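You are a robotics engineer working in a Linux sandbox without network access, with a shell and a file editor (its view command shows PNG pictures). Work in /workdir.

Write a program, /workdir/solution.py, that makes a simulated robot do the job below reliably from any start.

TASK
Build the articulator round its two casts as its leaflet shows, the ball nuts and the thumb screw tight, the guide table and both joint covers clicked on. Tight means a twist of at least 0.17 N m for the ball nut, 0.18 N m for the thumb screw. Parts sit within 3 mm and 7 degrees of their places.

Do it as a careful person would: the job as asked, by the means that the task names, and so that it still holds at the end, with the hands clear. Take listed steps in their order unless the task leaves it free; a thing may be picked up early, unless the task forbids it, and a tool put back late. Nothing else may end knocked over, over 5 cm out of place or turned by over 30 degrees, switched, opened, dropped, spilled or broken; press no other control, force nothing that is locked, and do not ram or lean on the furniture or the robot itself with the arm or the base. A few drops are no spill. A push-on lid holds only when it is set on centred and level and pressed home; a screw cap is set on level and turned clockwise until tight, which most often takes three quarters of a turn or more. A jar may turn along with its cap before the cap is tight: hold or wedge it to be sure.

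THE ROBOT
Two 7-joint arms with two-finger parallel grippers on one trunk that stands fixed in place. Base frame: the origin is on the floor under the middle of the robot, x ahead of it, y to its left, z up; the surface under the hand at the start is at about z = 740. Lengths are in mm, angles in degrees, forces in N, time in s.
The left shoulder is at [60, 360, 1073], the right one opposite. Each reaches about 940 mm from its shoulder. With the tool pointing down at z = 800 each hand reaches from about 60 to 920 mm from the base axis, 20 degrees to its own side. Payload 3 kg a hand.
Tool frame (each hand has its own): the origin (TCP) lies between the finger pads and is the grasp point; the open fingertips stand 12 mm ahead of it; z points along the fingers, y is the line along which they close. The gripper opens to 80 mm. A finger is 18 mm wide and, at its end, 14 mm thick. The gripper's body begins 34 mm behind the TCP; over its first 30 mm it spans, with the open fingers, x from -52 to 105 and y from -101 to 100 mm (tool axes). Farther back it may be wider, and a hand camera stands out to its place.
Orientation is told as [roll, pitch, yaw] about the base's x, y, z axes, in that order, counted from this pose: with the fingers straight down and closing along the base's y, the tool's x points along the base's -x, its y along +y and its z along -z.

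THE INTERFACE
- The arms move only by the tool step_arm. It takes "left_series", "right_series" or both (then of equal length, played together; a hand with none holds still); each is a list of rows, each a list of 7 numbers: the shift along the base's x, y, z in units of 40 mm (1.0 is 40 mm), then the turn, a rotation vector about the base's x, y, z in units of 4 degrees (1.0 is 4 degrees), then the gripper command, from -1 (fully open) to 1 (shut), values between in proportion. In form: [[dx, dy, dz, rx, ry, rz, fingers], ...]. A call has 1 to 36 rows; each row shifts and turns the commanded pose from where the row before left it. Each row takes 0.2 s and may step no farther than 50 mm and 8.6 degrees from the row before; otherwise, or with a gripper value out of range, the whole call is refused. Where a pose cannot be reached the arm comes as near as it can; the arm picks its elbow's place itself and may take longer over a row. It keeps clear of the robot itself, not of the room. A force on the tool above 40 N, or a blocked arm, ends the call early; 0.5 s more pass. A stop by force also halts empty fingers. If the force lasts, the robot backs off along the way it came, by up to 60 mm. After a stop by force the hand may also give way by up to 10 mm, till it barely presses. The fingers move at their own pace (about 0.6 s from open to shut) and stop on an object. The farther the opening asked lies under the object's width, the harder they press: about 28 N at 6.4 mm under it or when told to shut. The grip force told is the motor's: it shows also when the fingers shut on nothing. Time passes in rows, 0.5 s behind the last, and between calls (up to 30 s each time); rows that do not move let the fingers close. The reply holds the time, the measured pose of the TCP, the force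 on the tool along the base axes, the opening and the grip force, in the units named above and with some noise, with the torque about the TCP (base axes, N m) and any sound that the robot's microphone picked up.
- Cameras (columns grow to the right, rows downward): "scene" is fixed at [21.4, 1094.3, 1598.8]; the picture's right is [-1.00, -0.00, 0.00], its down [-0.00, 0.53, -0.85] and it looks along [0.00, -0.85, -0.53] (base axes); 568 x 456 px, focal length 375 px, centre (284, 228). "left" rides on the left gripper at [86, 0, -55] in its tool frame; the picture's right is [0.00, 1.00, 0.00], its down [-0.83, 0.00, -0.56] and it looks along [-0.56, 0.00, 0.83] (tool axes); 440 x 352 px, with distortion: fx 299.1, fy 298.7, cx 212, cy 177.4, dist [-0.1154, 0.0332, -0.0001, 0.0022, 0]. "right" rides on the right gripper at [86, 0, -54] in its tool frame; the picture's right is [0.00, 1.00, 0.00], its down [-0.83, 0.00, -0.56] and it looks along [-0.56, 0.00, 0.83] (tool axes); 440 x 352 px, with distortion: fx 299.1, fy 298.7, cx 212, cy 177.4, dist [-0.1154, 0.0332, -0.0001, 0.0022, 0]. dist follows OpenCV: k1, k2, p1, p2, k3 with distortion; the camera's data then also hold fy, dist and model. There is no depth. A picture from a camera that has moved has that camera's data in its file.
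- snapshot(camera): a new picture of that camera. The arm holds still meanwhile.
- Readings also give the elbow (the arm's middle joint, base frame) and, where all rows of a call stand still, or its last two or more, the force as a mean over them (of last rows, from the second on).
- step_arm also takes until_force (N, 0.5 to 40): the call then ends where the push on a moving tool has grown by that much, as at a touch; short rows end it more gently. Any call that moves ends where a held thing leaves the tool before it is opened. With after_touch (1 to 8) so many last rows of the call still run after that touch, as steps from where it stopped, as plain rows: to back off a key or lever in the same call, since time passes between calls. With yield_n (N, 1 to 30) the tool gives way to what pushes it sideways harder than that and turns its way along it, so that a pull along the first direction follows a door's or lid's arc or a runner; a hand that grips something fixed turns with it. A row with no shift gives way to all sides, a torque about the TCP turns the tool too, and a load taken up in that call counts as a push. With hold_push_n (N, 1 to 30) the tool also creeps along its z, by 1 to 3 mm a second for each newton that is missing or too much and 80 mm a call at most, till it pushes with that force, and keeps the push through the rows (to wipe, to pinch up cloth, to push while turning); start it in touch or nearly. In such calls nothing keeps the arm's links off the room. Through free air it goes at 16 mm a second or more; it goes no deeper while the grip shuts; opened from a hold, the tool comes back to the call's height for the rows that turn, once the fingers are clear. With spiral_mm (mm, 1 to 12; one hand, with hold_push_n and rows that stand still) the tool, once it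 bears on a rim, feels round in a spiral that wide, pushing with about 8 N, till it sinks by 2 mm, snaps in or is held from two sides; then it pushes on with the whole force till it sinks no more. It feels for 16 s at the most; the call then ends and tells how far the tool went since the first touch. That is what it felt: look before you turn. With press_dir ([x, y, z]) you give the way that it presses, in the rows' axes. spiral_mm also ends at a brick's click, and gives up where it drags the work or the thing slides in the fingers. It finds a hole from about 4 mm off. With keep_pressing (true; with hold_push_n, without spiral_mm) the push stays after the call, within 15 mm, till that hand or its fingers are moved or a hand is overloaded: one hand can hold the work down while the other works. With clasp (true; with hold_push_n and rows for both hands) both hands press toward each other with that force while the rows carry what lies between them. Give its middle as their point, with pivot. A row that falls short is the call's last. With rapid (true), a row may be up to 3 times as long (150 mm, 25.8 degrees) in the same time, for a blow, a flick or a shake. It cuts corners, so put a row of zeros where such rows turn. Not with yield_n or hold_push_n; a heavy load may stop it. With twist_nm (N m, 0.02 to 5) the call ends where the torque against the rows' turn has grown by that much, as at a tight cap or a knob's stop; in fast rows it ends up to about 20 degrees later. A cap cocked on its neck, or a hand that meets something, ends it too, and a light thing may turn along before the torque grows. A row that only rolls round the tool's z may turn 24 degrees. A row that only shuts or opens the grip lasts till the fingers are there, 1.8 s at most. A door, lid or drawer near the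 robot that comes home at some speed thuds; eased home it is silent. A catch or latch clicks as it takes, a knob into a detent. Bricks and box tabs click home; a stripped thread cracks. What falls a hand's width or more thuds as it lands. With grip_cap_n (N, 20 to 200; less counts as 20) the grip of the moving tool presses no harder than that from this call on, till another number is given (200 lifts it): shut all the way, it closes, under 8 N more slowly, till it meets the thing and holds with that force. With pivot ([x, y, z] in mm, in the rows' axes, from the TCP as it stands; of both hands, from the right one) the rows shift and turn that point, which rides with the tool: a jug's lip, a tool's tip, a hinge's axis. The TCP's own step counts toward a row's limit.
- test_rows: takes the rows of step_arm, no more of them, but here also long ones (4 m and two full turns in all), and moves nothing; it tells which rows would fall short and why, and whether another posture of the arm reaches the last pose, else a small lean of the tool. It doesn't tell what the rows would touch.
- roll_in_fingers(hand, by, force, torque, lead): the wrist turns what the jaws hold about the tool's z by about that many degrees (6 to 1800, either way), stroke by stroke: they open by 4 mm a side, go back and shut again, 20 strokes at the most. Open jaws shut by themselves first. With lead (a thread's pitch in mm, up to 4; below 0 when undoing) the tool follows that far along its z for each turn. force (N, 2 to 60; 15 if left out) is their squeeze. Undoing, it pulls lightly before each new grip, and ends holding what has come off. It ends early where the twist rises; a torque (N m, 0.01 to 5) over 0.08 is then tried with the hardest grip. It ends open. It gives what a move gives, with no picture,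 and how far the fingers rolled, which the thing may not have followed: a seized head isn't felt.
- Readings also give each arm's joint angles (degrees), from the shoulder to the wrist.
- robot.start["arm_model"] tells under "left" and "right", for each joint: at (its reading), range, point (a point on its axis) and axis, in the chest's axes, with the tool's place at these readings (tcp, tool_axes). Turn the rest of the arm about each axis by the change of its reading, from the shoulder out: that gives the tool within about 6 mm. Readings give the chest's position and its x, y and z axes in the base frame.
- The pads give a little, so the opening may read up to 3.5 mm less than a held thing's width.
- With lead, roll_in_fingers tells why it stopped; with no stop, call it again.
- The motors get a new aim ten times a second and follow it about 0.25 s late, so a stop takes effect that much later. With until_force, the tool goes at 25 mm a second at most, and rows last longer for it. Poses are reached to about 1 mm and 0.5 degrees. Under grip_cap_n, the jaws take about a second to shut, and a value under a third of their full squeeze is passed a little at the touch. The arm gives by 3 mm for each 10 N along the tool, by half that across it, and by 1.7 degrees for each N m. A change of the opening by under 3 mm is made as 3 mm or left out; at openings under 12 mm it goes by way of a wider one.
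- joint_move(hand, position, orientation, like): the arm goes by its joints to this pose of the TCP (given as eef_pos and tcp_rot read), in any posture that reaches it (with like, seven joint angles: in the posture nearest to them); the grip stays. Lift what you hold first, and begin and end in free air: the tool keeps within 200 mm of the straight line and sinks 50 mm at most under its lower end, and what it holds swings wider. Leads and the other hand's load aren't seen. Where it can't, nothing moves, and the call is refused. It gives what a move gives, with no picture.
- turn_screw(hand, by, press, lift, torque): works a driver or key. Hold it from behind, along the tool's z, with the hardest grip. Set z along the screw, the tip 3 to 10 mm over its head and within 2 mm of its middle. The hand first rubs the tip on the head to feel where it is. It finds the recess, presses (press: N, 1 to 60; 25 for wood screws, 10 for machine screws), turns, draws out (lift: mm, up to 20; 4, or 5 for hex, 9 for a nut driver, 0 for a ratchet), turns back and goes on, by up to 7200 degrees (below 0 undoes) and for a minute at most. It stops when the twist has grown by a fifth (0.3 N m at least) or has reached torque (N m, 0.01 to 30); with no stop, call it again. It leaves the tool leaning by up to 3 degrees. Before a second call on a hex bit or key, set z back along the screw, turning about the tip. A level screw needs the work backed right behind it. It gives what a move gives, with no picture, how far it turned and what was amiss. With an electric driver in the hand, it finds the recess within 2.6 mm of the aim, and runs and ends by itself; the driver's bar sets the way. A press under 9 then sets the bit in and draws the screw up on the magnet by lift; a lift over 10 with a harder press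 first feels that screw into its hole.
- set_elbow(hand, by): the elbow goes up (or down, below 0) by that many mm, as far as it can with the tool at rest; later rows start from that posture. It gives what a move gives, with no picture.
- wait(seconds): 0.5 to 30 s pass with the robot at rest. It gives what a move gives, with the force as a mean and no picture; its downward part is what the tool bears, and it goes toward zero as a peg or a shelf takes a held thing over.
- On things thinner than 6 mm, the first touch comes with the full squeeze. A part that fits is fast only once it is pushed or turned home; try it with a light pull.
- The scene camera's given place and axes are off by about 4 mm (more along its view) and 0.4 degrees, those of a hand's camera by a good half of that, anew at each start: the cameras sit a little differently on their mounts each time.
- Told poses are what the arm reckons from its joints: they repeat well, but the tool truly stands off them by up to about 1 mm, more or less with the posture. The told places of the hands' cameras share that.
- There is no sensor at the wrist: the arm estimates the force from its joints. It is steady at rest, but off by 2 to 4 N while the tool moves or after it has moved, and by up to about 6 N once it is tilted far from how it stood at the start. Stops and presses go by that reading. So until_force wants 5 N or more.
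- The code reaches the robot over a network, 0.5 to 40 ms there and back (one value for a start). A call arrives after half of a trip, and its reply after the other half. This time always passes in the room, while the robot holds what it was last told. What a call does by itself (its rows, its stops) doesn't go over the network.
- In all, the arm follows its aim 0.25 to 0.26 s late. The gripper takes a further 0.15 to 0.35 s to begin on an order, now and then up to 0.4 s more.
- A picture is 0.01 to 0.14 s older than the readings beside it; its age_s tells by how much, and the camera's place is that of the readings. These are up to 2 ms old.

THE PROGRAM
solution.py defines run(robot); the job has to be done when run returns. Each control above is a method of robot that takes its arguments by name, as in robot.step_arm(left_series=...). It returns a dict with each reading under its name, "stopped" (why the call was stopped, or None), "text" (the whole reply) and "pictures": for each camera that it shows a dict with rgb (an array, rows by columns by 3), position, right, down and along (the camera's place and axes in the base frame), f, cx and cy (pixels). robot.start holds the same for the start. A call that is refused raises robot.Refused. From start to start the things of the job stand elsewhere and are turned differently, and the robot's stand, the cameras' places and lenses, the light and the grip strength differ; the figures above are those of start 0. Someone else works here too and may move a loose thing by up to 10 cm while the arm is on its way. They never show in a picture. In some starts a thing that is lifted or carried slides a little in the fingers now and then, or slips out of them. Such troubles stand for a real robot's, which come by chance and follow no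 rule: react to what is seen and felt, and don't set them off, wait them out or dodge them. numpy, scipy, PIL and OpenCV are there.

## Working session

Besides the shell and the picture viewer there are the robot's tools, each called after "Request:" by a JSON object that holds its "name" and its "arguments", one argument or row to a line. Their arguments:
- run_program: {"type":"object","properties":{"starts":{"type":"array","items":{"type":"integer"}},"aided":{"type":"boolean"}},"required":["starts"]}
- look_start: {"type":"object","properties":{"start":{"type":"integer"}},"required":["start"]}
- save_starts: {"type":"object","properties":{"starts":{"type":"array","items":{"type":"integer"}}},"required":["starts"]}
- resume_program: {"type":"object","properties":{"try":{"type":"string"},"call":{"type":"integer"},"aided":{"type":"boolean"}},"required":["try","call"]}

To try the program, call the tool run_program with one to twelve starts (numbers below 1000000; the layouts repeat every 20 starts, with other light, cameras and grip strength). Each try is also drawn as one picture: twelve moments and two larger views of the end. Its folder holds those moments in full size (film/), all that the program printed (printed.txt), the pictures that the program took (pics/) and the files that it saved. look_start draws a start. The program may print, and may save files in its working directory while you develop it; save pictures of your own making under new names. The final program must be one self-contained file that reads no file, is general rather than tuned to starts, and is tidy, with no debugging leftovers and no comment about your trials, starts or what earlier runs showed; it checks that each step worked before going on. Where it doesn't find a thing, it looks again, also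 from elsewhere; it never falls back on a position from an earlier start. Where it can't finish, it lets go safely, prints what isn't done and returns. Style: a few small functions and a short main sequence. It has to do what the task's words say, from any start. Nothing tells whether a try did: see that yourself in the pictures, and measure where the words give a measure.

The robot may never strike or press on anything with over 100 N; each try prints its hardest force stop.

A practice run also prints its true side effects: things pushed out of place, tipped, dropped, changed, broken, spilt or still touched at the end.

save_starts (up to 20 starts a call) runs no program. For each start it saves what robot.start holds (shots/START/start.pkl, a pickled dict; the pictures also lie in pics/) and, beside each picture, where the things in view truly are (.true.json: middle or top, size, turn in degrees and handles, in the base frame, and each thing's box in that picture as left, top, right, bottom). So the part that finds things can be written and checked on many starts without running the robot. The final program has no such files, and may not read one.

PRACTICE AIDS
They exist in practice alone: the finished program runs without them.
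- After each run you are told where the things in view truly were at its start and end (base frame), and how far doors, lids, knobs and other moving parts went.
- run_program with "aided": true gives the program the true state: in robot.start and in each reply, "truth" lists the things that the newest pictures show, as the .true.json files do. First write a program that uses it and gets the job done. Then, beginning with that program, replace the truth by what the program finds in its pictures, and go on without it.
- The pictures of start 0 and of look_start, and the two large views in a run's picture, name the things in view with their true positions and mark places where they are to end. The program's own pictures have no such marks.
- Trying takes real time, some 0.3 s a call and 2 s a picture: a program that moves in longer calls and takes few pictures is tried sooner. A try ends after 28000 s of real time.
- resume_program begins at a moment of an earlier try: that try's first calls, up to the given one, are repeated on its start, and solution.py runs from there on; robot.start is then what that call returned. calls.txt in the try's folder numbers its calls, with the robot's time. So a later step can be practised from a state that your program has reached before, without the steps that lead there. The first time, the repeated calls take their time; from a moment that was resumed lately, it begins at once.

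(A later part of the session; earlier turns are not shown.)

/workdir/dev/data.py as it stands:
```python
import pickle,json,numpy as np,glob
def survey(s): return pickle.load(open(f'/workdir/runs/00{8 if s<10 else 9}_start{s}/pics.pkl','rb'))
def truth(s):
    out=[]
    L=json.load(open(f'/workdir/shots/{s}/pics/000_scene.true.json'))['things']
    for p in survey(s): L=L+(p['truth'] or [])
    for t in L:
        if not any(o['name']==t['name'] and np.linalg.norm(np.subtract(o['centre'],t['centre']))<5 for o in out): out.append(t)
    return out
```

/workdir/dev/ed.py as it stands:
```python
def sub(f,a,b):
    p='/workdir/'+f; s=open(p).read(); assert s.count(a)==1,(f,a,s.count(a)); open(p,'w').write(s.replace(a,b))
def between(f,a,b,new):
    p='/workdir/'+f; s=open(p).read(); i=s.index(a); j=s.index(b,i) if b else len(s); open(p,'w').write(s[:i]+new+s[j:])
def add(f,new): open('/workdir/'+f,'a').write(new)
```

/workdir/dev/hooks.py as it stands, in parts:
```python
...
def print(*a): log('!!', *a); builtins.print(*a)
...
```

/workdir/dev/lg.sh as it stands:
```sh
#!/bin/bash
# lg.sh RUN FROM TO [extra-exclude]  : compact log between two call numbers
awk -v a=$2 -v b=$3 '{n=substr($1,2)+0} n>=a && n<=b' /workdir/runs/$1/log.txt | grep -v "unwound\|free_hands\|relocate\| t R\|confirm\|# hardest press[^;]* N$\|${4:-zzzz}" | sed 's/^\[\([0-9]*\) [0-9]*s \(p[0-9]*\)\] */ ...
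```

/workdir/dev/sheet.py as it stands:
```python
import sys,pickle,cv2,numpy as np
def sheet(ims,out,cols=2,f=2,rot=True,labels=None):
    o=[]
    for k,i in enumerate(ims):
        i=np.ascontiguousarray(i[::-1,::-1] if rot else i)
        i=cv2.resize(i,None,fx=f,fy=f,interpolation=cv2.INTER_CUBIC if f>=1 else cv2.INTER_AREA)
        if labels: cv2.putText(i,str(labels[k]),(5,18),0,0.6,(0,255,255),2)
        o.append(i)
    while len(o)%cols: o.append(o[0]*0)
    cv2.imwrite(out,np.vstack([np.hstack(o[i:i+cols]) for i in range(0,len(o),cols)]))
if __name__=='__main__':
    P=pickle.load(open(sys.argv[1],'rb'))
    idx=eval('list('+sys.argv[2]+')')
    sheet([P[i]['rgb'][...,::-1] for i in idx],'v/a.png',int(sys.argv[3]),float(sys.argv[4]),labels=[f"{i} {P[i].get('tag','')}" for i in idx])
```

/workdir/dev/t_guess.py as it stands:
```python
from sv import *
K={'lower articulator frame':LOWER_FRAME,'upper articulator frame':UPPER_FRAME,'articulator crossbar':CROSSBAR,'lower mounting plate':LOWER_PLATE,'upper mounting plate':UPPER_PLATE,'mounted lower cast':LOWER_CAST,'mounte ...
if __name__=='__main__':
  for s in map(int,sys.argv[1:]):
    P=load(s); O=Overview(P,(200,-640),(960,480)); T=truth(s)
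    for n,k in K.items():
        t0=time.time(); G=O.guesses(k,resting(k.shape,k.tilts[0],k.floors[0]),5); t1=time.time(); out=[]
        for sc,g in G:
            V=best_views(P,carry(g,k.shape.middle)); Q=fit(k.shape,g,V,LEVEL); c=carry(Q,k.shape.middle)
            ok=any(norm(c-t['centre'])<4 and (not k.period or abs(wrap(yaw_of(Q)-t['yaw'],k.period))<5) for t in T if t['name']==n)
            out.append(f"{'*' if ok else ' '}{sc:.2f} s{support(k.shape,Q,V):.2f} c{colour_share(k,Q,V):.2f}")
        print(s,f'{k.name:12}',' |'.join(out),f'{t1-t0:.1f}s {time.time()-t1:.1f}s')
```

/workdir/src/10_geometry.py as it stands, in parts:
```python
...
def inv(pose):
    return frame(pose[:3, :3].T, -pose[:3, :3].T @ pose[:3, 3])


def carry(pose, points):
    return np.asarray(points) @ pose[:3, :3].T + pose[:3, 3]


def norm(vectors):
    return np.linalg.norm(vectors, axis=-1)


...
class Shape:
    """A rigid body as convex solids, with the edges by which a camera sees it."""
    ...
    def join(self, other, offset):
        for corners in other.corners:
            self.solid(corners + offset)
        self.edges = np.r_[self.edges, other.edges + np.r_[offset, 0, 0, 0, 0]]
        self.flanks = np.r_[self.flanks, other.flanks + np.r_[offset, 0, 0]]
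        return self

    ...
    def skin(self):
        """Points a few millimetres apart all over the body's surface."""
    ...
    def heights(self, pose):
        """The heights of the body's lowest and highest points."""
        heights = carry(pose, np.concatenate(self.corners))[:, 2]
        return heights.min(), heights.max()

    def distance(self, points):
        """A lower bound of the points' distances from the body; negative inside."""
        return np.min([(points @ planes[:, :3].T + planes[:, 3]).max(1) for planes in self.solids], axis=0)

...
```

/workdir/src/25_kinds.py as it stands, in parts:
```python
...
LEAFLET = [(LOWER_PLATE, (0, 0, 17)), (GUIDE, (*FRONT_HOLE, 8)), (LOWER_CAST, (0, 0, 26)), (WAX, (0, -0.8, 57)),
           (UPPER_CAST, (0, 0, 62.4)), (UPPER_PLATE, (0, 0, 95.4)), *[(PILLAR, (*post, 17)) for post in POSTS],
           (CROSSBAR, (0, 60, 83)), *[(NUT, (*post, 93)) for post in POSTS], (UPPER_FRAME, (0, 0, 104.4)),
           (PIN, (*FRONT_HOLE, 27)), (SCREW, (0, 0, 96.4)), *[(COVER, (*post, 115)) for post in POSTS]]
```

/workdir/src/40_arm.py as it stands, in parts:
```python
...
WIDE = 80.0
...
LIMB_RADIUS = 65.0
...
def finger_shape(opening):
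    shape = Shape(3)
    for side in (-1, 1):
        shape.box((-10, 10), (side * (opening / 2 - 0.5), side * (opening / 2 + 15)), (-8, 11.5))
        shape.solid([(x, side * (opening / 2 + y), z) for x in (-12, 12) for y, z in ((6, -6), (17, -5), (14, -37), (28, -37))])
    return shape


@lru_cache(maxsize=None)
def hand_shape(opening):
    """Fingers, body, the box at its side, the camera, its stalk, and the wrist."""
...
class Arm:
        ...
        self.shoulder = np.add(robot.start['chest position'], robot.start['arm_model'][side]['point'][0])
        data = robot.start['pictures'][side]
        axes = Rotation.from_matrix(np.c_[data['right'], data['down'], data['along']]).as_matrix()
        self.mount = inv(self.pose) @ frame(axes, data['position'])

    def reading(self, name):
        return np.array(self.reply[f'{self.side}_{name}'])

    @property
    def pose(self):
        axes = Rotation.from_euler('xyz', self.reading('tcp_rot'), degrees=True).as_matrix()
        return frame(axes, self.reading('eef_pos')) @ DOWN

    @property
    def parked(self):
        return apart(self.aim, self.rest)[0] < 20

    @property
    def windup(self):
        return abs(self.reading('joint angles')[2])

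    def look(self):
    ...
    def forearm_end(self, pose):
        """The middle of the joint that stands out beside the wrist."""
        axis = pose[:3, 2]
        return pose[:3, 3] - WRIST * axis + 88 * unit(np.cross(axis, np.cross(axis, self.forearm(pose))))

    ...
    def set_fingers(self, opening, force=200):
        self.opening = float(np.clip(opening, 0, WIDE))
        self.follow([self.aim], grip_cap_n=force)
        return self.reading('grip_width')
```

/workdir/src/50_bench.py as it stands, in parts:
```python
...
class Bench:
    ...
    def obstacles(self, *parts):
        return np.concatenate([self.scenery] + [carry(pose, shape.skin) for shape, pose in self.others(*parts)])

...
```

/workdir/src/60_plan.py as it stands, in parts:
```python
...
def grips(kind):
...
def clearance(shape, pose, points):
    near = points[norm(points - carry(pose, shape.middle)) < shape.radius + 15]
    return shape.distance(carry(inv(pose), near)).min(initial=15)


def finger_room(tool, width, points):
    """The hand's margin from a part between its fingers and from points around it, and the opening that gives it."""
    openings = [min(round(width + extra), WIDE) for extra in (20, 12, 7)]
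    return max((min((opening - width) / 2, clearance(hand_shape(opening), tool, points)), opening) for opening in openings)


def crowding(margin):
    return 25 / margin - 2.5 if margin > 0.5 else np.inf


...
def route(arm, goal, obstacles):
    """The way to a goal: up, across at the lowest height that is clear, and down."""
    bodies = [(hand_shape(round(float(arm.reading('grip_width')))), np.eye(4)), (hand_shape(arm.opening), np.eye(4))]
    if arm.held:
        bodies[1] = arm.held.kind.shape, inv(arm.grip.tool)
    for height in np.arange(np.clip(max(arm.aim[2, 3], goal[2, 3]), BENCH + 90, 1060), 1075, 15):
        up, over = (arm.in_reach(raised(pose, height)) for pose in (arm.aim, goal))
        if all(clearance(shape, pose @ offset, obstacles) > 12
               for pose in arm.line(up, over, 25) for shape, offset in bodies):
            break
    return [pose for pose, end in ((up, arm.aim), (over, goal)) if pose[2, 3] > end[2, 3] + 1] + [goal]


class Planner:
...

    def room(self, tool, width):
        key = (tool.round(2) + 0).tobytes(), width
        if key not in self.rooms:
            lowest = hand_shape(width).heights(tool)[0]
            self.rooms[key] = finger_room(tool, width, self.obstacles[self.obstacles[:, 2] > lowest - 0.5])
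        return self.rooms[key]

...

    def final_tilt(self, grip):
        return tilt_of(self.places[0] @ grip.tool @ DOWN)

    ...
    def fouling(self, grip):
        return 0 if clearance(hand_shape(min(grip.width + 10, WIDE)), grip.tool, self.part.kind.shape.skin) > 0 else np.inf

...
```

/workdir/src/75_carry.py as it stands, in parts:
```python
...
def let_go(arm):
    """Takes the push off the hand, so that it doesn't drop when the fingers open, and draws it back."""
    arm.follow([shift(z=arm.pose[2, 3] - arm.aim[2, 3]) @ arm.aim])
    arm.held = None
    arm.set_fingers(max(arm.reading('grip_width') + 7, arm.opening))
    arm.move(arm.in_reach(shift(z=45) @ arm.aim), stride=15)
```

```bash
cd /workdir; sed -n '215,226p' runs/035_start141/log.txt | cut -c1-200; bash dev/lg.sh 035_start141 560 720 | cut -c1-110;  bash dev/lg.sh 035_start141 985 1045
```

```text
[506 796s p153] ==== thumb screw real 2033
[511 814s p155]   frame left 0.68 [572.3   6.5 740. ] yaw 79.9 tilt 0.0 TRUE d[-0.6 -0.2  0. ] yaw 0 tilt 0
[511 814s p155]   pick right lean -130 at [-2.3  0.   5.1] room 5.8 26
[515 830s p156]   recheck1 c0.49 [ 829.9 -252.3  776. ] yaw 12.5 tilt 180.0 TRUE d[ 0.1 -0.7  0.5] yaw 0 tilt 180
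[517 833s p157]   recheck2 c0.34 [ 829.8 -252.2  776. ] yaw 92.5 tilt 180.0 TRUE d[ 0.2 -0.8  0.4] yaw 0 tilt 180
[519 836s p157] !! Thumb screw: the fingers missed it.
[519 836s p157] free_hands
[522 839s p157] relocate
[531 858s p161]   find thumb screw 0.45 [ 830.1 -251.7  776. ] yaw 61.7 tilt 180.0
[535 870s p163]   frame right 0.65 [570.7   6.1 740. ] yaw 79.7 tilt 0.0 TRUE d[1.  0.2 0. ] yaw 0 tilt 0
[537 882s p163]   unwound [-45.  -23.2  -1.1 152.4  -0.4  50.8 -45.7]
[542 896s p165]   frame left 0.68 [572.2   6.6 740. ] yaw 79.8 tilt 0.0 TRUE d[-0.4 -0.3  0. ] yaw 0 tilt 0
564 p172 regard 0.54 was 0.54 d [-0. -0. -0.] [-0. -0. 0.] w 26.5 TRUE d[-0.6 -0.9 0.9] yaw 0 tilt 0
566 p172 down [-1.1 -0.5 -0.4] F [1.2 2.2 2.]
566 p172 steady right None
569 p173 t 130 -0.18 sw -0.1 z-0.1 F13 est 79.7 [80.0, 0, 0, 0, 2, 2] 
577 p174 t 400 -0.29 sw 0.0 z0.0 F12 est 79.7 [80.0, 0, 0, 0, 1, 1] 
585 p175 t 670 -0.17 sw -0.0 z0.4 F11 est 79.7 [80.0, 0, 0, -1, 1, 1] 
593 p176 t 940 -0.18 sw -0.3 z0.4 F11 est 79.4 [80.0, 0, -1, -1, 1, 0] 
600 p176 # stopped in row 3 (left hand): the torque grew by the amount asked
601 p177 t 986 -0.29B sw 0.5 z0.7 F1 est 79.9 [80.0, None, -1, -1, 1, 3] 
604 p178 t 993 -0.34 sw -0.2 z0.7 F12 est 79.7 [80.0, None, -1, -1, 1, 3] 
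606 p179 t 1000 -0.27 sw -0.0 z0.7 F12 est 79.7 [80.0, None, -1, -1, 1, 3] 
608 p180 t 1210 -0.33 sw -0.5 z0.9 F13 est 79.3 [80.0, 0, -1, -1, 1, 3] 
616 p181 t 1480 -0.34 sw 0.0 z1.0 F14 est 79.3 [80.0, 0, -1, -1, 0, 2] 
623 p181 # stopped in row 5 (left hand): the torque grew by the amount asked
624 p182 t 1567 -0.24B sw 0.4 z0.1 F2 est 79.6 [80.0, None, -1, -1, 1, 4] 
627 p183 t 1574 -0.31 sw -0.1 z0.0 F16 est 79.6 [80.0, None, -1, -1, 1, 4] 
629 p184 t 1581 -0.24 sw 0.1 z0.0 F14 est 79.7 [80.0, None, -1, -1, 1, 4] 
631 p185 t 1750 -0.09 sw -0.5 z0.3 F12 est 79.2 [80.0, 0, -1, -1, 1, 3] 
639 p186 t 2020 -0.30 sw -0.0 z1.1 F12 est 79.2 [80.0, 0, -1, -1, 1, 3] 
647 p187 t 2070 -0.13 sw 0.3 z0.7 F14 est 79.5 [80.0, None, -1, -1, 1, 2] 
649 p188 t 2082 -0.11 sw -0.1 z0.7 F13 est 79.4 [80.0, None, -1, -1, 1, 2] 
651 p189 t 2094 -0.14 sw -0.2 z0.8 F14 est 79.2 [80.0, None, -1, -1, 1, 2] 
653 p190 t 2106 -0.14 sw -0.0 z0.8 F13 est 79.2 [80.0, None, -1, -1, 1, 2] 
655 p191 t 2118 -0.35 sw 0.1 z0.7 F13 est 79.2 [80.0, None, -1, -1, 1, 2] 
657 p192 t 2130 -0.26 sw 0.1 z0.8 F12 est 79.4 [80.0, 0, -1, -1, 1, 2] 
659 p193 t 2142 -0.27 sw -0.2 z0.8 F12 est 79.2 [80.0, 0, -1, -1, 1, 2] 
661 p194 t 2154 -0.24 sw -0.2 z0.8 F12 est 79.0 [80.0, 0, -1, -1, 1, 2] 
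663 p195 t 2166 0.07 sw 0.2 z0.8 F12 est 79.2 [80.0, 0, -1, -1, 1, 2] 
665 p196 t 2178 -0.09 sw -0.1 z0.8 F11 est 79.2 [80.0, 0, -1, -1, 1, 2] 
667 p197 t 2190 0.15 sw 0.0 z0.8 F13 est 79.2 [80.0, 0, -1, -1, 1, 2] 
669 p198 t 2202 0.19B sw 0.4 z0.7 F13 est 79.6 [80.0, 0, -1, -1, 1, 2] 
671 p199 t 2209 0.09Bslip sw 0.1 z-0.1 F10 est 79.7 [80.0, 0, -1, -1, 1, 2] 
673 p200 t 2216 0.20B sw 0.1 z-0.4 F11 est 79.8 [80.0, -1, -1, -2, 1, 2] 
675 p201 t 2223 0.14 sw 0.0 z-0.5 F9 est 79.8 [80.0, -1, -1, -2, 1, 2] 
677 p202 t 2230 0.10 sw -0.4 z-0.5 F12 est 79.4 [80.0, -1, -1, -2, 0, 2] 
679 p203 t 2242 0.16 sw -0.1 z-0.9 F9 est 79.4 [80.0, -1, -1, -2, 0, 2] 
681 p204 t 2254 0.14 sw -0.1 z-1.2 F9 est 79.3 [80.0, -1, -1, -2, 0, 2] 
683 p205 t 2266 0.20B sw 0.1 z-1.4 F9 est 79.3 [80.0, None, -1, -2, 0, 2] 
685 p206 t 2273 0.11 sw -0.0 z-1.7 F9 est 79.3 [80.0, None, -1, -2, 0, 2] 
687 p207 t 2280 0.15 sw -0.5 z-1.6 F7 est 78.8 [79.0, 0, -1, -1, 1, 2] 
689 p208 t 2290 0.08 sw -0.3 z-1.8 F8 est 78.6 [79.0, 0, -1, -1, 1, 2] 
697 p209 t 2302 0.16 sw -0.2 z0.6 F14 est 78.4 [79.0, 0, -1, -1, 1, 2] 
699 p210 t 2314 0.16 sw 0.3 z-0.2 F14 est 78.7 [79.0, None, -1, -1, 1, 2] 
701 p211 t 2326 0.15 sw -0.2 z-0.6 F10 est 78.4 [79.0, None, -1, -1, 1, 2] 
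703 p212 t 2338 0.13 sw -0.2 z-1.2 F12 est 78.2 [79.0, None, -1, -1, 1, 2] 
705 p213 t 2350 0.12 sw 0.1 z-1.4 F8 est 78.4 [79.0, None, -1, -1, 1, 2] 
707 p214 t 2362 0.20B sw -0.0 z-1.7 F10 est 78.3 [79.0, None, -1, -1, 1, 2] 
709 p215 t 2369 0.09 sw 0.1 z-1.9 F8 est 78.5 [79.0, None, -1, -1, 1, 2] 
717 p216 t 2376 0.10 sw -0.3 z-0.2 F12 est 78.2 [79.0, -1, -1, -1, 1, 2] 
719 p217 t 2388 0.11 sw -0.4 z-0.7 F11 est 77.8 [76.0, 0, -1, -1, 2, 3] 
985 p317 t 3268 0.18B sw -3.1 z-1.8 F9 est 39.0 [39.0, None, -1, 0, 2, 2] 
987 p318 t 3275 0.03 sw -0.2 z-2.3 F6 est 38.8 [39.0, None, -1, 0, 2, 2] 
995 p319 t 3282 0.19B sw -0.4 z0.2 F14 est 38.4 [38.0, 0, 0, 1, 3, 3] 
997 p320 t 3289 0.15 sw -0.9 z-0.1 F12 est 37.4 [37.0, 0, 0, 1, 3, 3] 
999 p321 t 3296 0.01 sw -0.6 z-0.4 F10 est 36.8 [37.0, 0, -1, 0, 3, 3] 
1001 p322 t 3308 0.14B sw -6.5 z-0.8 F11 est 30.3 [32.0, 0, -1, 0, 3, 2] 
1001 p322 !! Thumb screw: it does not get tight.
1024 p331 find thumb screw 0.46 [579.4 8.2 892.4] yaw 174.8 tilt 180.0
1028 p333 frame right 0.62 [578.7 8.2 739.9] yaw 31.5 tilt 0.1 TRUE d[1.5 0.1 0.1] yaw -1 tilt 0
1033 p335 frame left 0.50 [579.1 8. 739.9] yaw 31.7 tilt 0.1 TRUE d[1. 0.3 0.1] yaw -1 tilt 0
1033 p335 pick right lean 180 at [0. -0. 4.] room 10.0 26
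1037 p336 recheck1 c0.32 [579.1 9.9 892.4] yaw 168.2 tilt 180.0 TRUE d[0.9 -1.9 -20.] yaw 0 tilt 0
1039 p337 recheck2 c0.37 [579.1 7.3 897.3] yaw 73.9 tilt 179.4 TRUE d[1.1 0.6 -24.8] yaw 0 tilt 0
1042 p337 !! Thumb screw: the fingers missed it.
```

```bash
cd /workdir; ls runs/035_start141; grep -n "^ *51[6-9]\|^ *52[01]" runs/035_start141/calls.txt | cut -c1-250; grep -B7 -A3 "missed" runs/035_start132/log.txt | cut -c1-200
```

```text
calls.txt
checks.pkl
film
film.png
joints.pkl
log.txt
looks.pkl
pics
printed.txt
solution.py
516:516 833.3 s step_arm
517:517 833.3 s snapshot
518:518 834.5 s step_arm
519:519 835.7 s step_arm
520:520 836.4 s step_arm
521:521 837.5 s step_arm
[107 211s p42]   down [-0.1 -0.   0.8] F [-0.5 -0.9  0.1]
[114 220s p44]   frame right 0.61 [ 580.1 -176.2  740. ] yaw -94.7 tilt 0.0 TRUE d[-1.8 -0.4 -0. ] yaw 1 tilt 0
[114 220s p44]   verify c0.67 [-0.3  0.   0. ] yaw 1.1 tilt 0.0 TRUE d[-0.3  0.2 -0.4] yaw 2 tilt 0
[114 220s p44] ==== upper cast real 506
[114 220s p44]   pick right lean 0 at [ 0.  0. 36.] room 10.2 76
[116 227s p45]   recheck1 c0.51 [ 532.8 -457.3  739.5] yaw -10.1 tilt 0.0 TRUE d[-0.6 -0.8  0.4] yaw 0 tilt 0
[118 230s p46]   recheck2 c0.33 [ 532.8 -457.4  739.5] yaw -10.6 tilt 0.0 TRUE d[-0.6 -0.8  0.4] yaw 1 tilt 0
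[120 233s p46] !! Upper cast: the fingers missed it.
[120 233s p46] free_hands
[123 237s p46] relocate
[129 251s p49]   find upper cast 0.35 [ 535.1 -368.3  739.5] yaw 93.9 tilt 0.0
```

```bash
cd /workdir; cat dev/show.py; cat dev/t_nut.py; cat dev/sv.py | head -30
```

```text
exec(open('/workdir/dev/rec.py').read())
L=looks(sys.argv[1]); ims=[]
for i in map(int,sys.argv[2:]):
    im=bgr(picture(L[i])); cv2.putText(im,f"{i} {L[i]['tag']}",(4,16),0,0.5,(0,255,255),1); ims.append(im)
cv2.imwrite('v/a.png',np.vstack([np.hstack((ims+[0*ims[0]]*2)[k:k+3]) for k in range(0,len(ims),3)]))
exec(open('/workdir/dev/rec.py').read())
import re
for run in sys.argv[1:]:
    L=list(records(f'/workdir/runs/{run}/looks.pkl')); tw={int(m[1])-1:(int(m[2]),m[3],m[4],m[5]) for m in re.finditer(r'p(\d+)\]\s+t (\d+) (\S+) sw \S+ z(\S+) F(\S+)',open(f'/workdir/runs/{run}/log.txt').read())}
    for part in (11,12,15):
        M=[l for l in L if l['part']==part and ('advance' in l['tag'] or 'set_down' in l['tag'])]; out=[]; y0=None
        for l in M:
            t=min([t for t in l['truth'] if t['name']==('thumb screw' if part==15 else 'ball nut')],key=lambda t:norm(l['tool'][:3,3]-t['centre']),default=None)
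            f=[t for t in l['truth'] if t['name']==(TRUE['red plate'] if part==15 else TRUE['lower frame'])]
            if not t or not f: continue
            rel=f[0]['yaw']-t['yaw']
            if 'set_down' in l['tag']: y0=rel; continue
            if l['i'] not in tw or y0 is None: continue
            n,q,z,F=tw[l['i']]; a=n+wrap(rel-y0-n)
            if n>2125 or 2060<n<2075: out.append(f'{n}:{a:.0f}/{q}')
        if out: print(run,part,f'start rel {wrap(y0):.0f} end rel {wrap(rel):.0f}',*out)
"""Loads the sources and the recorded surveys."""
import sys,glob,pickle,time;sys.path.insert(0,'/workdir/dev')
for _f in sorted(glob.glob('/workdir/src/*.py')): exec(compile(open(_f).read(),_f,'exec'))
import data
from sheet import sheet
np.set_printoptions(suppress=True,linewidth=200,precision=2)
NEW=[40,41,43,44,45,47,50,52,53,54,58,59]
def load(s):
    if s<20:
        C=pickle.load(open('/workdir/dev/calall.pkl','rb')); P=[p for p in data.survey(s) if p['tag']=='survey']
        L=[dict(data=p,tool=frame(p['pose'][1],p['pose'][0]),mount=C[s,p['hand']][1],tag='survey '+p['hand']) for p in P]
    else: L=pickle.load(open(f'/workdir/runs/029_start{s}/log.pkl','rb'))
    out=[]
    for h in ('left','right'):
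        M=[l for l in L if l['tag']=='survey '+h]; a=Arm.__new__(Arm); a.mount=M[0]['mount']
        Q=[Picture(l['data'],l['tool'],a.mount,finger_shape(80)) for l in M]; a.calibrate(Q); out+=Q
    return out
def truth(s): return data.truth(s%20)
def fmt(P): return f'{P[:3,3].round(1)} yaw {yaw_of(P):.0f} tilt {tilt_of(P):.0f}'
def bgr(p): return np.clip(p.rgb[...,::-1]*140,0,255).astype(np.uint8)
DY={'lower articulator frame':7.5,'upper articulator frame':6.5}
def tpose(t): return shift(t['centre'][0],t['centre'][1],t['foot_top_z'][0])@turn('z',t['yaw'])@shift(0,DY.get(t['name'],0),0)
```

```bash
cd /workdir; sed -n '227,236p' runs/035_start141/log.txt | cut -c1-200; grep -h "picked w [0-9]\.[0-9] " runs/03[345]*/log.txt | awk '{print $6,$7}' | tr '\n' ';'; python3 dev/show.py 035_start141 155 156 165 166 167 168
```

```text
[542 896s p165]   pick right lean 180 at [0. 0. 4.] room 1.2 26
[545 909s p166]   recheck1 c0.50 [ 829.5 -251.2  776. ] yaw -175.7 tilt 180.0 TRUE d[ 0.5 -0.8  0.5] yaw 0 tilt 180
[547 912s p167]   recheck2 c0.17 [ 829.5 -251.3  776. ] yaw -169.9 tilt 180.0 TRUE d[ 0.5 -0.7  0.5] yaw 0 tilt 180
[549 914s p168]   picked w 4.6 29.1 off [ 0.  -0.  -0.6] yaw 0.0 tilt 0.0
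[549 914s p168] hand_over
[552 925s p169]   regard 0.51 was 0.50 d [ 0.  -0.  -0.2] [ 0.  0. -0.]  w 4.8 TRUE d[ 0.6 -0.4  0.5] yaw 0 tilt 90
[564 954s p172]   regard 0.54 was 0.54 d [-0. -0. -0.] [-0. -0.  0.]  w 26.5 TRUE d[-0.6 -0.9  0.9] yaw 0 tilt 0
[564 954s p172]   confirm 0.52
[566 959s p172]   down [-1.1 -0.5 -0.4] F [1.2 2.2 2. ]
[566 959s p172]   steady right None
4.3 32.0;4.5 41.9;5.5 22.7;4.8 28.2;4.4 41.9;4.4 44.2;4.6 37.8;4.6 38.1;4.8 32.2;4.6 31.5;4.7 34.2;4.5 42.1;4.6 28.0;4.6 29.1;
```

View /workdir/v/a.png

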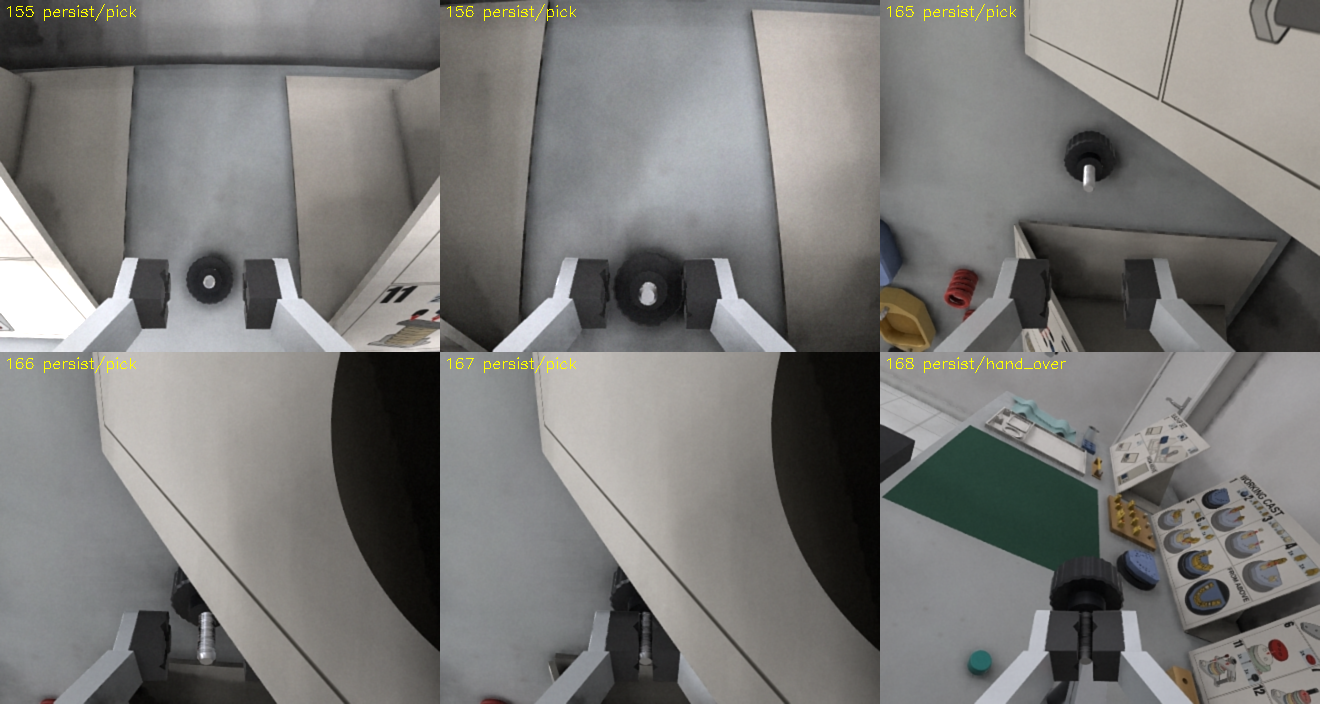

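```bash
cd /workdir; cat src/20_parts.py
```

```text
# ---------------------------------------------------------------- the parts' shapes
# A part's axes are those it has when built in: z up from its underside, y toward the posts.

POSTS = [(-55, 60), (55, 60)]
FRONT_HOLE = (0, -72)
FRAME_PEGS = [(0, -16), (0, 16)]
CAST_PEGS = [(-14, 0), (14, 0)]
CAST_BASE = mirrored([(1, -30.5), (19.7, -24.8), (29, -8.4), (34.3, 20.2), (29.9, 28.8)])
WAX_OUTER = np.array([(0, -27.2), (7, -26.2), (14, -23.4), (22.1, -17), (26.5, -10), (29.2, -2), (33.2, 10), (35.3, 25.7)])
WAX_INNER = np.array([(0, -13.9), (3.5, -13.6), (7, -12.7), (10, -9.5), (12.1, -5), (14.2, 1), (16.1, 12), (18.8, 27.3)])


def drilled(shape, radius, z, centres, weight=2):
    for centre in centres:
        shape.ring(radius, z, centre, weight)
    return shape


def pegged(shape, z):
    for centre in CAST_PEGS:
        shape.cylinder(4.3, z, z + 5.4, centre, (0.4, 1, 1), tip=2.85)
    return shape


def toothed(shape, low, high):
    arch = mirrored([(0, -22), (11, -19), (20, -8), (27, 21)])
    for pair in (0, 1, 2, 4, 5, 6):
        shape.prism(np.r_[circle(4.5, arch[pair], 6), circle(4.5, arch[pair + 1], 6)], low, high, (0, 0))
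    return shape


def lower_frame_shape():
    nose = mirrored([(11, -89.7), (17.2, -88), (21.8, -82), (36, -19.5), (36, 50)])
    shape = Shape(2).prism(rounded_bar(69, 44.8, 75, 5.2), 0, 16.4).prism(nose, 0, 16.4).welded()
    for post, peg in zip(POSTS, FRAME_PEGS):
        shape.cylinder(2.8, 16.4, 102, post, (0, 0.7, 0.5)).cylinder(2.8, 16.4, 21.7, peg, (0.3, 0.3, 0.3), tip=2.5)
    return drilled(shape, 4.4, 16.4, [FRONT_HOLE])


def upper_frame_shape():
    nose = mirrored([(7, -87.5), (14.5, -84), (17.7, -76), (22.2, 50)])
    shape = Shape(2).prism(rounded_bar(69, 45.8, 73.8, 5.3), 0, 9.7).prism(nose, 0, 9.7).welded()
    return drilled(drilled(shape, 4.4, 9.7, [FRONT_HOLE, (0, 0)]), 6.4, 9.7, POSTS)


def crossbar_shape():
    return drilled(Shape(2).prism(rounded_bar(67.1, -11.1, 11.1, 7.4), 0, 9.8), 3.9, 9.8, [(-55, 0), (55, 0)])


def lower_plate_shape():
    return pegged(drilled(Shape().cylinder(28.7, 0, 8.6), 3.2, 8.6, FRAME_PEGS), 8.6)


def upper_plate_shape():
    return drilled(Shape().cylinder(28.7, 0, 8.6), 4.6, 8.6, CAST_PEGS + [(0, 0)])


def lower_cast_shape():
    return toothed(Shape().cylinder(27.4, 0, 11, weights=(1, 0.5, 0)).prism(CAST_BASE, 11, 22.4, (1, 0.6)), 22, 33.5)


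def upper_cast_shape():
    shape = Shape().cylinder(27.7, 23.9, 32.3).prism(CAST_BASE, 10.9, 22.6, (0.4, 1))
    return toothed(pegged(shape, 32.3), 0.5, 11)


def wax_shape():
    shape = Shape()
    for side in ((1, 1), (-1, 1)):
        outer, inner = WAX_OUTER * side, WAX_INNER * side
        for path, z in itertools.product((outer, inner), (0, 8.7)):
            shape.edge(at_height(path, z))
        shape.edge(at_height([outer[-1], inner[-1]], 5.6))
        for k in range(len(outer) - 1):
            shape.prism(np.r_[outer[k:k + 2], inner[k:k + 2]], 0, 8.7, (0, 0))
    return shape


def guide_shape():
    return Shape().cylinder(14.9, 9.5, 18.6).cylinder(4, 0, 9.5, weights=(0, 0, 0))


def pillar_shape():
    return Shape().cylinder(8.5, 0, 65.7).ring(4.1, 65.7, weight=0.5)


def nut_shape():
    return Shape().cylinder(12.4, 0, 10.6).ball(5.5, 17.9)


def pin_shape():
    return Shape().cylinder(7.4, 105, 119.2).cylinder(2.9, 0, 105, weights=(0, 0.5, 0))


def screw_shape():
    shape = Shape().cylinder(13.9, 25.2, 36).cylinder(7, 18, 25.2, weights=(0.3, 0.3, 0))
    return shape.cylinder(3, 0.9, 18, weights=(0.3, 1, 0.3))


def cover_shape():
    return Shape().cylinder(12, 0, 12.9)


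def rack_shape():
    shape = Shape(2).prism(rounded_bar(66, -24, 24, 2), 0, 25.5)
    for x in (-50, 0, 50):
        shape.cylinder(3, 25.5, 46, (x, 0), (0, 0, 0))
    return shape
```

```bash
cd /workdir
grep -n "finger_room\|\.room(\|tightness(\|finger_shape(" src/* dev/hooks.py dev/t_plan.py | cut -c1-190; cat dev/t_plan.py
```

```text
src/40_arm.py:21:def finger_shape(opening):
src/40_arm.py:32:    shape = finger_shape(opening)
src/40_arm.py:94:        return Picture(data, self.pose, self.mount, finger_shape(self.reading('grip_width')))
src/60_plan.py:32:def finger_room(tool, width, points):
src/60_plan.py:102:            self.rooms[key] = finger_room(tool, width, self.obstacles[self.obstacles[:, 2] > lowest - 0.5])
src/60_plan.py:105:    def tightness(self, arm, tool, width):
src/60_plan.py:106:        return crowding(min(self.room(tool, width)[0], (norm(self.obstacles - arm.forearm_end(tool)).min() - LIMB_RADIUS) / 2))
src/60_plan.py:119:                        lambda place: self.tightness(arm, place @ grip.tool, grip.width))
src/60_plan.py:126:            cost = crowding(finger_room(other.tool, other.width, hand)[0]) + self.fouling(other)
src/60_plan.py:161:            cost = self.tightness(arm, self.part.pose @ grip.tool, grip.width) + self.fouling(grip)
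src/75_carry.py:29:    arm.opening = planner.room(part.pose @ grip.tool, grip.width)[1]
src/75_carry.py:49:    pose, fingers = giver.pose @ inv(giver.grip.tool), [(finger_shape(giver.grip.width), giver.pose)]
src/75_carry.py:50:    receiver.opening = finger_room(pose @ grip.tool, grip.width, carry(giver.pose, hand_shape(giver.grip.width).skin))[1]
dev/hooks.py:58:     lambda b, pl, arm, grip: log('  pick', arm.side, 'lean', grip.lean, 'at', grip.tool[:3, 3], 'room %.1f %d' % pl.room(pl.part.pose @ grip.tool, grip.width)))
dev/t_plan.py:13:    a,g=r; m=pl.room(part.pose@g.tool,g.width)[0]; s=f'{a.side[0]}'+(f' lean{g.lean}' if g.lean else '')+(f' m{m:.1f}' if m<4 else '')
from t_guess import *
class R: start=pickle.load(open('/workdir/shots/0/start.pkl','rb'))
def arms():
    a,b=Arm(R,'right'),Arm(R,'left'); a.other,b.other=b,a; return [a,b]
def world(s):
    B=Bench(arms()); P,B.scenery,B.back=pickle.load(open(f'/workdir/dev/worlds/{s}.pkl','rb'))
    for t,p in zip(B.things,P): t.pose=p

    return B
def go(B,part,aside):
    t0=time.time(); pl=Planner(B,part,aside); c,r=pl.taking()
    if not r: out.append(f'{part.kind.name}:NONE'); return False
    a,g=r; m=pl.room(part.pose@g.tool,g.width)[0]; s=f'{a.side[0]}'+(f' lean{g.lean}' if g.lean else '')+(f' m{m:.1f}' if m<4 else '')
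    if pl.turns_over(g): c,o=pl.passing(g,a.other,a); s+=f' >c{c:.0f}'; a,g=a.other,o
    c,p=pl.placing(a,g); B.arms=[a,a.other]; part.pose=p
    if len(s)>1 or aside: out.append(f'{part.kind.name}:'+s+(f' ->{p[:2,3]}' if aside else ''))
    return True
if __name__=='__main__':
  for s in map(int,sys.argv[1:]):
    B=world(s); out=[]; t0=time.time()
    for part in B.parts:
        if boxed_in(B,part): out.append('BOXED'); go(B,part,True)
    for part in B.parts:
        for o in in_the_way(B,part): out.append('WAY'); go(B,o,True)
        if not go(B,part,False): go(B,part,True); go(B,part,False)
        part.built=True
    print(s,f'{time.time()-t0:.0f}s',' | '.join(out),flush=True)
```

```bash
cd /workdir/dev; export OMP_NUM_THREADS=1; (python3 t_plan.py 40 41 2 43 44 45 6 47 8 9 > /tmp/p0a.txt &  python3 t_plan.py 50 11 52 53 54 15 16 17 58 59 > /tmp/p0b.txt; wait); cat /tmp/p0a.txt /tmp/p0b.txt | cut -c1-330
cd /workdir; python3 - <<'E'
exec(open('/workdir/dev/ed.py').read())
sub('src/40_arm.py','def finger_shape(opening):','@lru_cache(maxsize=None)\ndef finger_shape(opening):')
sub('src/40_arm.py','    shape = finger_shape(opening)\n','    shape = Shape(3).join(finger_shape(opening), np.zeros(3))\n')
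sub('src/40_arm.py',"finger_shape(self.reading('grip_width'))","finger_shape(round(self.width))")
sub('src/40_arm.py',"        return self.reading('grip_width')\n","        return self.width\n")
sub('src/40_arm.py',"    @property\n    def parked","    @property\n    def width(self):\n        return float(self.reading('grip_width'))\n\n    @property\n    def parked")
sub('src/60_plan.py',"round(float(arm.reading('grip_width')))","round(arm.width)")
sub('src/75_carry.py',"arm.reading('grip_width') + 7","arm.width + 7")
between('src/60_plan.py','def finger_room','def crowding','''def finger_room(shape, pose, grip, points):
    """The hand's margin from a shape between its open fingers and from points around it, and the opening that gives it."""
    openings = [min(round(grip.width + extra), WIDE) for extra in (20, 12, 7)]
    return max((min(clearance(finger_shape(opening), grip.tool, shape.skin) + 0.5,
                    clearance(hand_shape(opening), pose @ grip.tool, points)), opening) for opening in openings)


''')
between('src/60_plan.py','    def room(','    def final_tilt','''    def room(self, pose, grip):
        tool = pose @ grip.tool
        key = (tool.round(2) + 0).tobytes(), grip.width
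        if key not in self.rooms:
            beside = self.obstacles[self.obstacles[:, 2] > hand_shape(grip.width).heights(tool)[0] - 0.5]
            self.rooms[key] = finger_room(self.part.kind.shape, pose, grip, beside)
        return self.rooms[key]

    def tightness(self, arm, pose, grip):
        forearm_room = norm(self.obstacles - arm.forearm_end(pose @ grip.tool)).min() - LIMB_RADIUS
        return crowding(min(self.room(pose, grip)[0], forearm_room / 2))

''')
sub('src/60_plan.py','self.tightness(arm, place @ grip.tool, grip.width)','self.tightness(arm, place, grip)')
sub('src/60_plan.py','finger_room(other.tool, other.width, hand)','finger_room(self.part.kind.shape, np.eye(4), other, hand)')
sub('src/60_plan.py','self.tightness(arm, self.part.pose @ grip.tool, grip.width)','self.tightness(arm, self.part.pose, grip)')
sub('src/60_plan.py','min(grip.width + 10, WIDE)), grip.tool, self.part.kind.shape.skin) > 0 else','grip.width + 6), grip.tool, self.part.kind.shape.skin) > -0.8 else')
sub('src/75_carry.py','planner.room(part.pose @ grip.tool, grip.width)','planner.room(part.pose, grip)')
sub('src/75_carry.py','finger_room(pose @ grip.tool, grip.width, carry','finger_room(shape, pose, grip, carry')
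sub('dev/hooks.py','pl.room(pl.part.pose @ grip.tool, grip.width)','pl.room(pl.part.pose, grip)')
sub('dev/t_plan.py','pl.room(part.pose@g.tool,g.width)','pl.room(part.pose,g)')
E
cat > /tmp/t.py <<'E'
exec(open('/workdir/dev/sv.py').read())
for k,_ in dict(LEAFLET).items():
    seen={}
    for g in grips(k):
        if g.lean in (0,): seen.setdefault(round(g.cost,2),g)
    print(k.name,[(tuple(g.tool[:3,3].round().astype(int).tolist()),'%.1f/%d'%finger_room(k.shape,np.eye(4),g,np.zeros((0,3))),'%.1f'%clearance(hand_shape(g.width+6),g.tool,k.shape.skin)) for g in seen.values() if g.tool[0,3]>-0.1])
E
python3 /tmp/t.py | tr -d "'"
```

```text
40 19s crossbar:r m3.5 | thumb screw:NONE | thumb screw:l lean65 >c2 ->[575.   0.] | thumb screw:r lean180 >c0
41 17s thumb screw:r lean-135 >c0
2 21s BOXED | joint cover:r ->[500. 210.] | WAY | upper frame:l ->[410. 375.] | thumb screw:r lean180 >c0
43 18s BOXED | joint cover:r ->[440.   0.] | guide table:r m2.5 | thumb screw:r lean180 >c0
44 11s thumb screw:l lean180 m3.0 >c0
45 10s guide table:r lean-10 | crossbar:l lean-10 | thumb screw:l lean180 >c0
6 11s thumb screw:r lean180 >c0
47 30s WAY | thumb screw:l lean180 ->[545. 315.] | thumb screw:l lean180 >c0
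8 13s thumb screw:r lean180 >c0 | joint cover:l lean-10
9 15s BOXED | thumb screw:r lean180 ->[380. 165.] | thumb screw:r lean180 >c1
50 14s WAY | thumb screw:l lean90 >c2 ->[425.   0.] | thumb screw:r lean180 >c0
11 13s WAY | thumb screw:r lean180 ->[ 575. -225.] | thumb screw:r lean180 >c0
52 11s thumb screw:r lean180 >c1
53 11s wax bite:r lean10 | pillar:r lean-5 | thumb screw:r lean180 >c0
54 25s BOXED | ball nut:r lean-5 ->[425. -75.] | pillar:r lean-5 | ball nut:l lean-5 | WAY | thumb screw:l lean135 ->[575. 300.] | thumb screw:l lean180 >c0 | joint cover:l lean-10
15 11s crossbar:l lean-5 | thumb screw:r lean180 >c1
16 12s thumb screw:r lean180 >c1
17 16s BOXED | joint cover:r ->[545. 165.] | thumb screw:r lean180 >c1
58 16s lower cast:r lean5 | ball nut:r m3.3 | ball nut:l lean-5 | thumb screw:r lean180 >c1 | joint cover:l lean-10
59 14s crossbar:l lean-20 | ball nut:NONE | ball nut:l lean-10 ->[575. 150.] | thumb screw:r lean-155 >c1
blue plate [((0, 0, 14), 10.3/78, 2.6), ((0, 0, 14), 10.3/78, 2.6), ((0, 0, 14), 10.3/78, 2.6), ((0, 0, 14), 10.3/78, 2.6), ((0, 0, 14), 10.3/78, 2.6), ((0, 0, 14), 10.3/78, 2.6), ((0, 0, 14), 10.3/78, 2.6), ((0, 0, 14), 10.3/78, 2.5), ((0, 0, 14), 10.3/78, 2.6), ((0, 0, 14), 10.3/78, 2.5), ((0, 0, 14), 10.3/78, 2.6), ((0, 0, 14), 10.3/78, 2.6)]
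guide table [((0, 0, 22), 10.1/50, 2.6)]
lower cast [((0, 5, 19), 5.7/80, 2.0), ((0, -1, 19), 10.3/80, 2.6)]
wax bite [((23, 4, 13), 5.1/28, 1.8), ((21, -3, 13), 2.9/23, 1.9), ((25, 12, 13), 5.3/36, 1.7), ((18, -9, 13), 1.5/23, 0.5), ((16, -14, 13), 0.7/23, 0.2), ((12, -17, 13), 1.2/28, -0.1), ((8, -19, 13), 1.9/36, -0.4), ((4, -20, 13), 2.7/36, 1.1), ((0, -20, 13), 2.6/36, 0.0), ((0, -20, 13), 2.6/36, 0.0)]
upper cast [((0, 0, 36), 7.5/76, 1.9), ((0, 0, 36), 5.1/76, 1.9), ((0, 0, 36), 2.4/76, 1.9), ((0, 0, 36), 2.4/76, 1.9), ((0, 0, 36), 2.4/76, 1.9), ((0, 0, 36), 2.4/76, 1.9), ((0, 0, 36), 4.9/76, 1.9), ((0, 0, 36), 2.4/76, 1.9), ((0, 0, 36), 2.4/76, 1.9), ((0, 0, 36), 2.4/76, 1.9), ((0, 0, 36), 2.4/76, 1.9), ((0, 0, 36), 5.1/76, 1.9)]
red plate [((0, 0, 14), 10.3/78, 2.6), ((0, 0, 14), 10.3/78, 2.6), ((0, 0, 14), 10.3/78, 2.6), ((0, 0, 14), 10.3/78, 2.6), ((0, 0, 14), 10.3/78, 2.6), ((0, 0, 14), 10.3/78, 2.6), ((0, 0, 14), 10.3/78, 2.6), ((0, 0, 14), 10.3/78, 2.5), ((0, 0, 14), 10.3/78, 2.6), ((0, 0, 14), 10.3/78, 2.5), ((0, 0, 14), 10.3/78, 2.6), ((0, 0, 14), 10.3/78, 2.6)]
pillar [((0, 0, 64), 10.0/37, 2.5), ((0, 0, 25), 10.0/37, -6.7)]
crossbar [((24, 0, 14), 9.9/42, 2.4), ((30, 0, 14), 9.9/42, 2.4), ((0, 0, 14), 9.9/42, 2.4), ((12, 0, 14), 9.9/42, 2.4)]
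ball nut [((0, 0, 15), 10.2/45, 2.7)]
upper frame [((0, 18, 14), 9.3/62, 2.2), ((0, 2, 14), 9.4/61, 2.1), ((0, 32, 14), 4.3/63, 2.1)]
incisal pin [((0, 0, 114), 10.1/35, 2.6), ((0, 0, 78), 10.1/26, -7.2)]
thumb screw [((0, 0, 34), 10.2/48, 2.7), ((0, 0, 10), 6.1/26, 0.0)]
joint cover [((0, 0, 14), 10.0/44, 2.5)]
```

```bash
cd /workdir; export OMP_NUM_THREADS=1; python3 - <<'E'
exec(open('/workdir/dev/ed.py').read())
sub('src/60_plan.py','''    return max((min(clearance(finger_shape(opening), grip.tool, shape.skin) + 0.5,
''','''    skin = carry(inv(grip.tool), shape.skin)
    return max((min(finger_shape(opening).distance(skin[skin[:, 2] < 12]).min() + 0.5,
''')
E
python3 /tmp/t.py | tr -d "'" | grep "wax\|upper c\|screw" | cut -c1-420; grep -n "out of reach" runs/035_start129/log.txt runs/035_start137/log.txt | cut -c1-260 | head -20; cat dev/t_joint.py
```

```text
wax bite [((23, 4, 13), 5.1/28, 1.8), ((21, -3, 13), 2.9/23, 1.9), ((25, 12, 13), 5.7/36, 1.7), ((18, -9, 13), 1.5/23, 0.5), ((16, -14, 13), 0.7/23, 0.2), ((12, -17, 13), 1.2/28, -0.1), ((8, -19, 13), 1.9/36, -0.4), ((4, -20, 13), 2.7/36, 1.1), ((0, -20, 13), 2.6/36, 0.0), ((0, -20, 13), 2.6/36, 0.0)]
upper cast [((0, 0, 36), 10.3/76, 1.9), ((0, 0, 36), 10.3/76, 1.9), ((0, 0, 36), 10.3/76, 1.9), ((0, 0, 36), 10.3/76, 1.9), ((0, 0, 36), 10.3/76, 1.9), ((0, 0, 36), 10.3/76, 1.9), ((0, 0, 36), 10.3/76, 1.9), ((0, 0, 36), 10.3/76, 1.9), ((0, 0, 36), 10.3/76, 1.9), ((0, 0, 36), 10.3/76, 1.9), ((0, 0, 36), 10.3/76, 1.9), ((0, 0, 36), 10.3/76, 1.9)]
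thumb screw [((0, 0, 34), 10.2/48, 2.7), ((0, 0, 10), 6.1/26, 0.0)]
runs/035_start129/log.txt:14:[56 121s p24]    # right hand out of reach, approached as far as the arm can: row 16 (row 16: joint 2, 4 at its end (1 is at the shoulder)
runs/035_start129/log.txt:15:[56 121s p24] !! Blue plate: a place was out of reach.
runs/035_start129/log.txt:22:[70 147s p28]    # right hand out of reach, approached as far as the arm can: row 18 (row 18: joint 2, 4 at its end (1 is at the shoulder)
runs/035_start129/log.txt:23:[70 147s p28] !! Blue plate: a place was out of reach.
runs/035_start129/log.txt:30:[84 172s p32]    # right hand out of reach, approached as far as the arm can: row 18 (row 18: joint 2, 4 at its end (1 is at the shoulder)
runs/035_start129/log.txt:31:[84 172s p32] !! Blue plate: a place was out of reach.
runs/035_start129/log.txt:38:[98 197s p36]    # right hand out of reach, approached as far as the arm can: row 19 (row 19: joint 2, 4 at its end (1 is at the shoulder)
runs/035_start129/log.txt:39:[98 197s p36] !! Blue plate: a place was out of reach.
runs/035_start129/log.txt:46:[112 223s p40]    # right hand out of reach, approached as far as the arm can: row 18 (row 18: joint 2, 4 at its end (1 is at the shoulder)
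runs/035_start129/log.txt:47:[112 223s p40] !! Blue plate: a place was out of reach.
runs/035_start129/log.txt:54:[126 248s p44]    # right hand out of reach, approached as far as the arm can: row 18 (row 18: joint 2, 4 at its end (1 is at the shoulder)
runs/035_start129/log.txt:55:[126 248s p44] !! Blue plate: a place was out of reach.
runs/035_start137/log.txt:99:[218 439s p79]    # left hand out of reach, approached as far as the arm can: row 15 (row 15: the arm is stretched
runs/035_start137/log.txt:100:[218 439s p79] !! Pillar: a place was out of reach.
runs/035_start137/log.txt:107:[243 513s p87]    # left hand out of reach, approached as far as the arm can: row 15 (row 15: the arm is stretched
runs/035_start137/log.txt:108:[243 513s p87] !! Pillar: a place was out of reach.
runs/035_start137/log.txt:115:[268 587s p95]    # left hand out of reach, approached as far as the arm can: row 15 (row 15: the arm is stretched
runs/035_start137/log.txt:116:[268 587s p95] !! Pillar: a place was out of reach.
runs/035_start137/log.txt:123:[293 661s p103]    # left hand out of reach, approached as far as the arm can: row 15 (row 15: the arm is stretched
runs/035_start137/log.txt:124:[293 661s p103] !! Pillar: a place was out of reach.
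exec(open('/workdir/dev/rec.py').read())
for run in sys.argv[1:]:
    J=list(records(f'/workdir/runs/{run}/joints.pkl'))
    for side in ('left','right'):
        K=[j for j in J if j[1]==side]; Q=np.array([j[3] for j in K]); tw=np.array([j[5] for j in K]); e=Q[:,6]+45+tw*(-1 if side=='left' else 1)
        print(run,side,Q.min(0).round(),Q.max(0).round(),'j7 model err',e.min().round(),e.max().round())
        if len(sys.argv)==2:
            last=Q[0]*9
            for j in K:
                if abs(j[3]-last)[[0,2]].max()>30: print('   ',j[0],j[2][:3,3].round(),f'tilt {tilt_of(j[2]@DOWN):.0f} tw {j[5]:.0f}',j[3].round(),j[4].round()); last=j[3]
```

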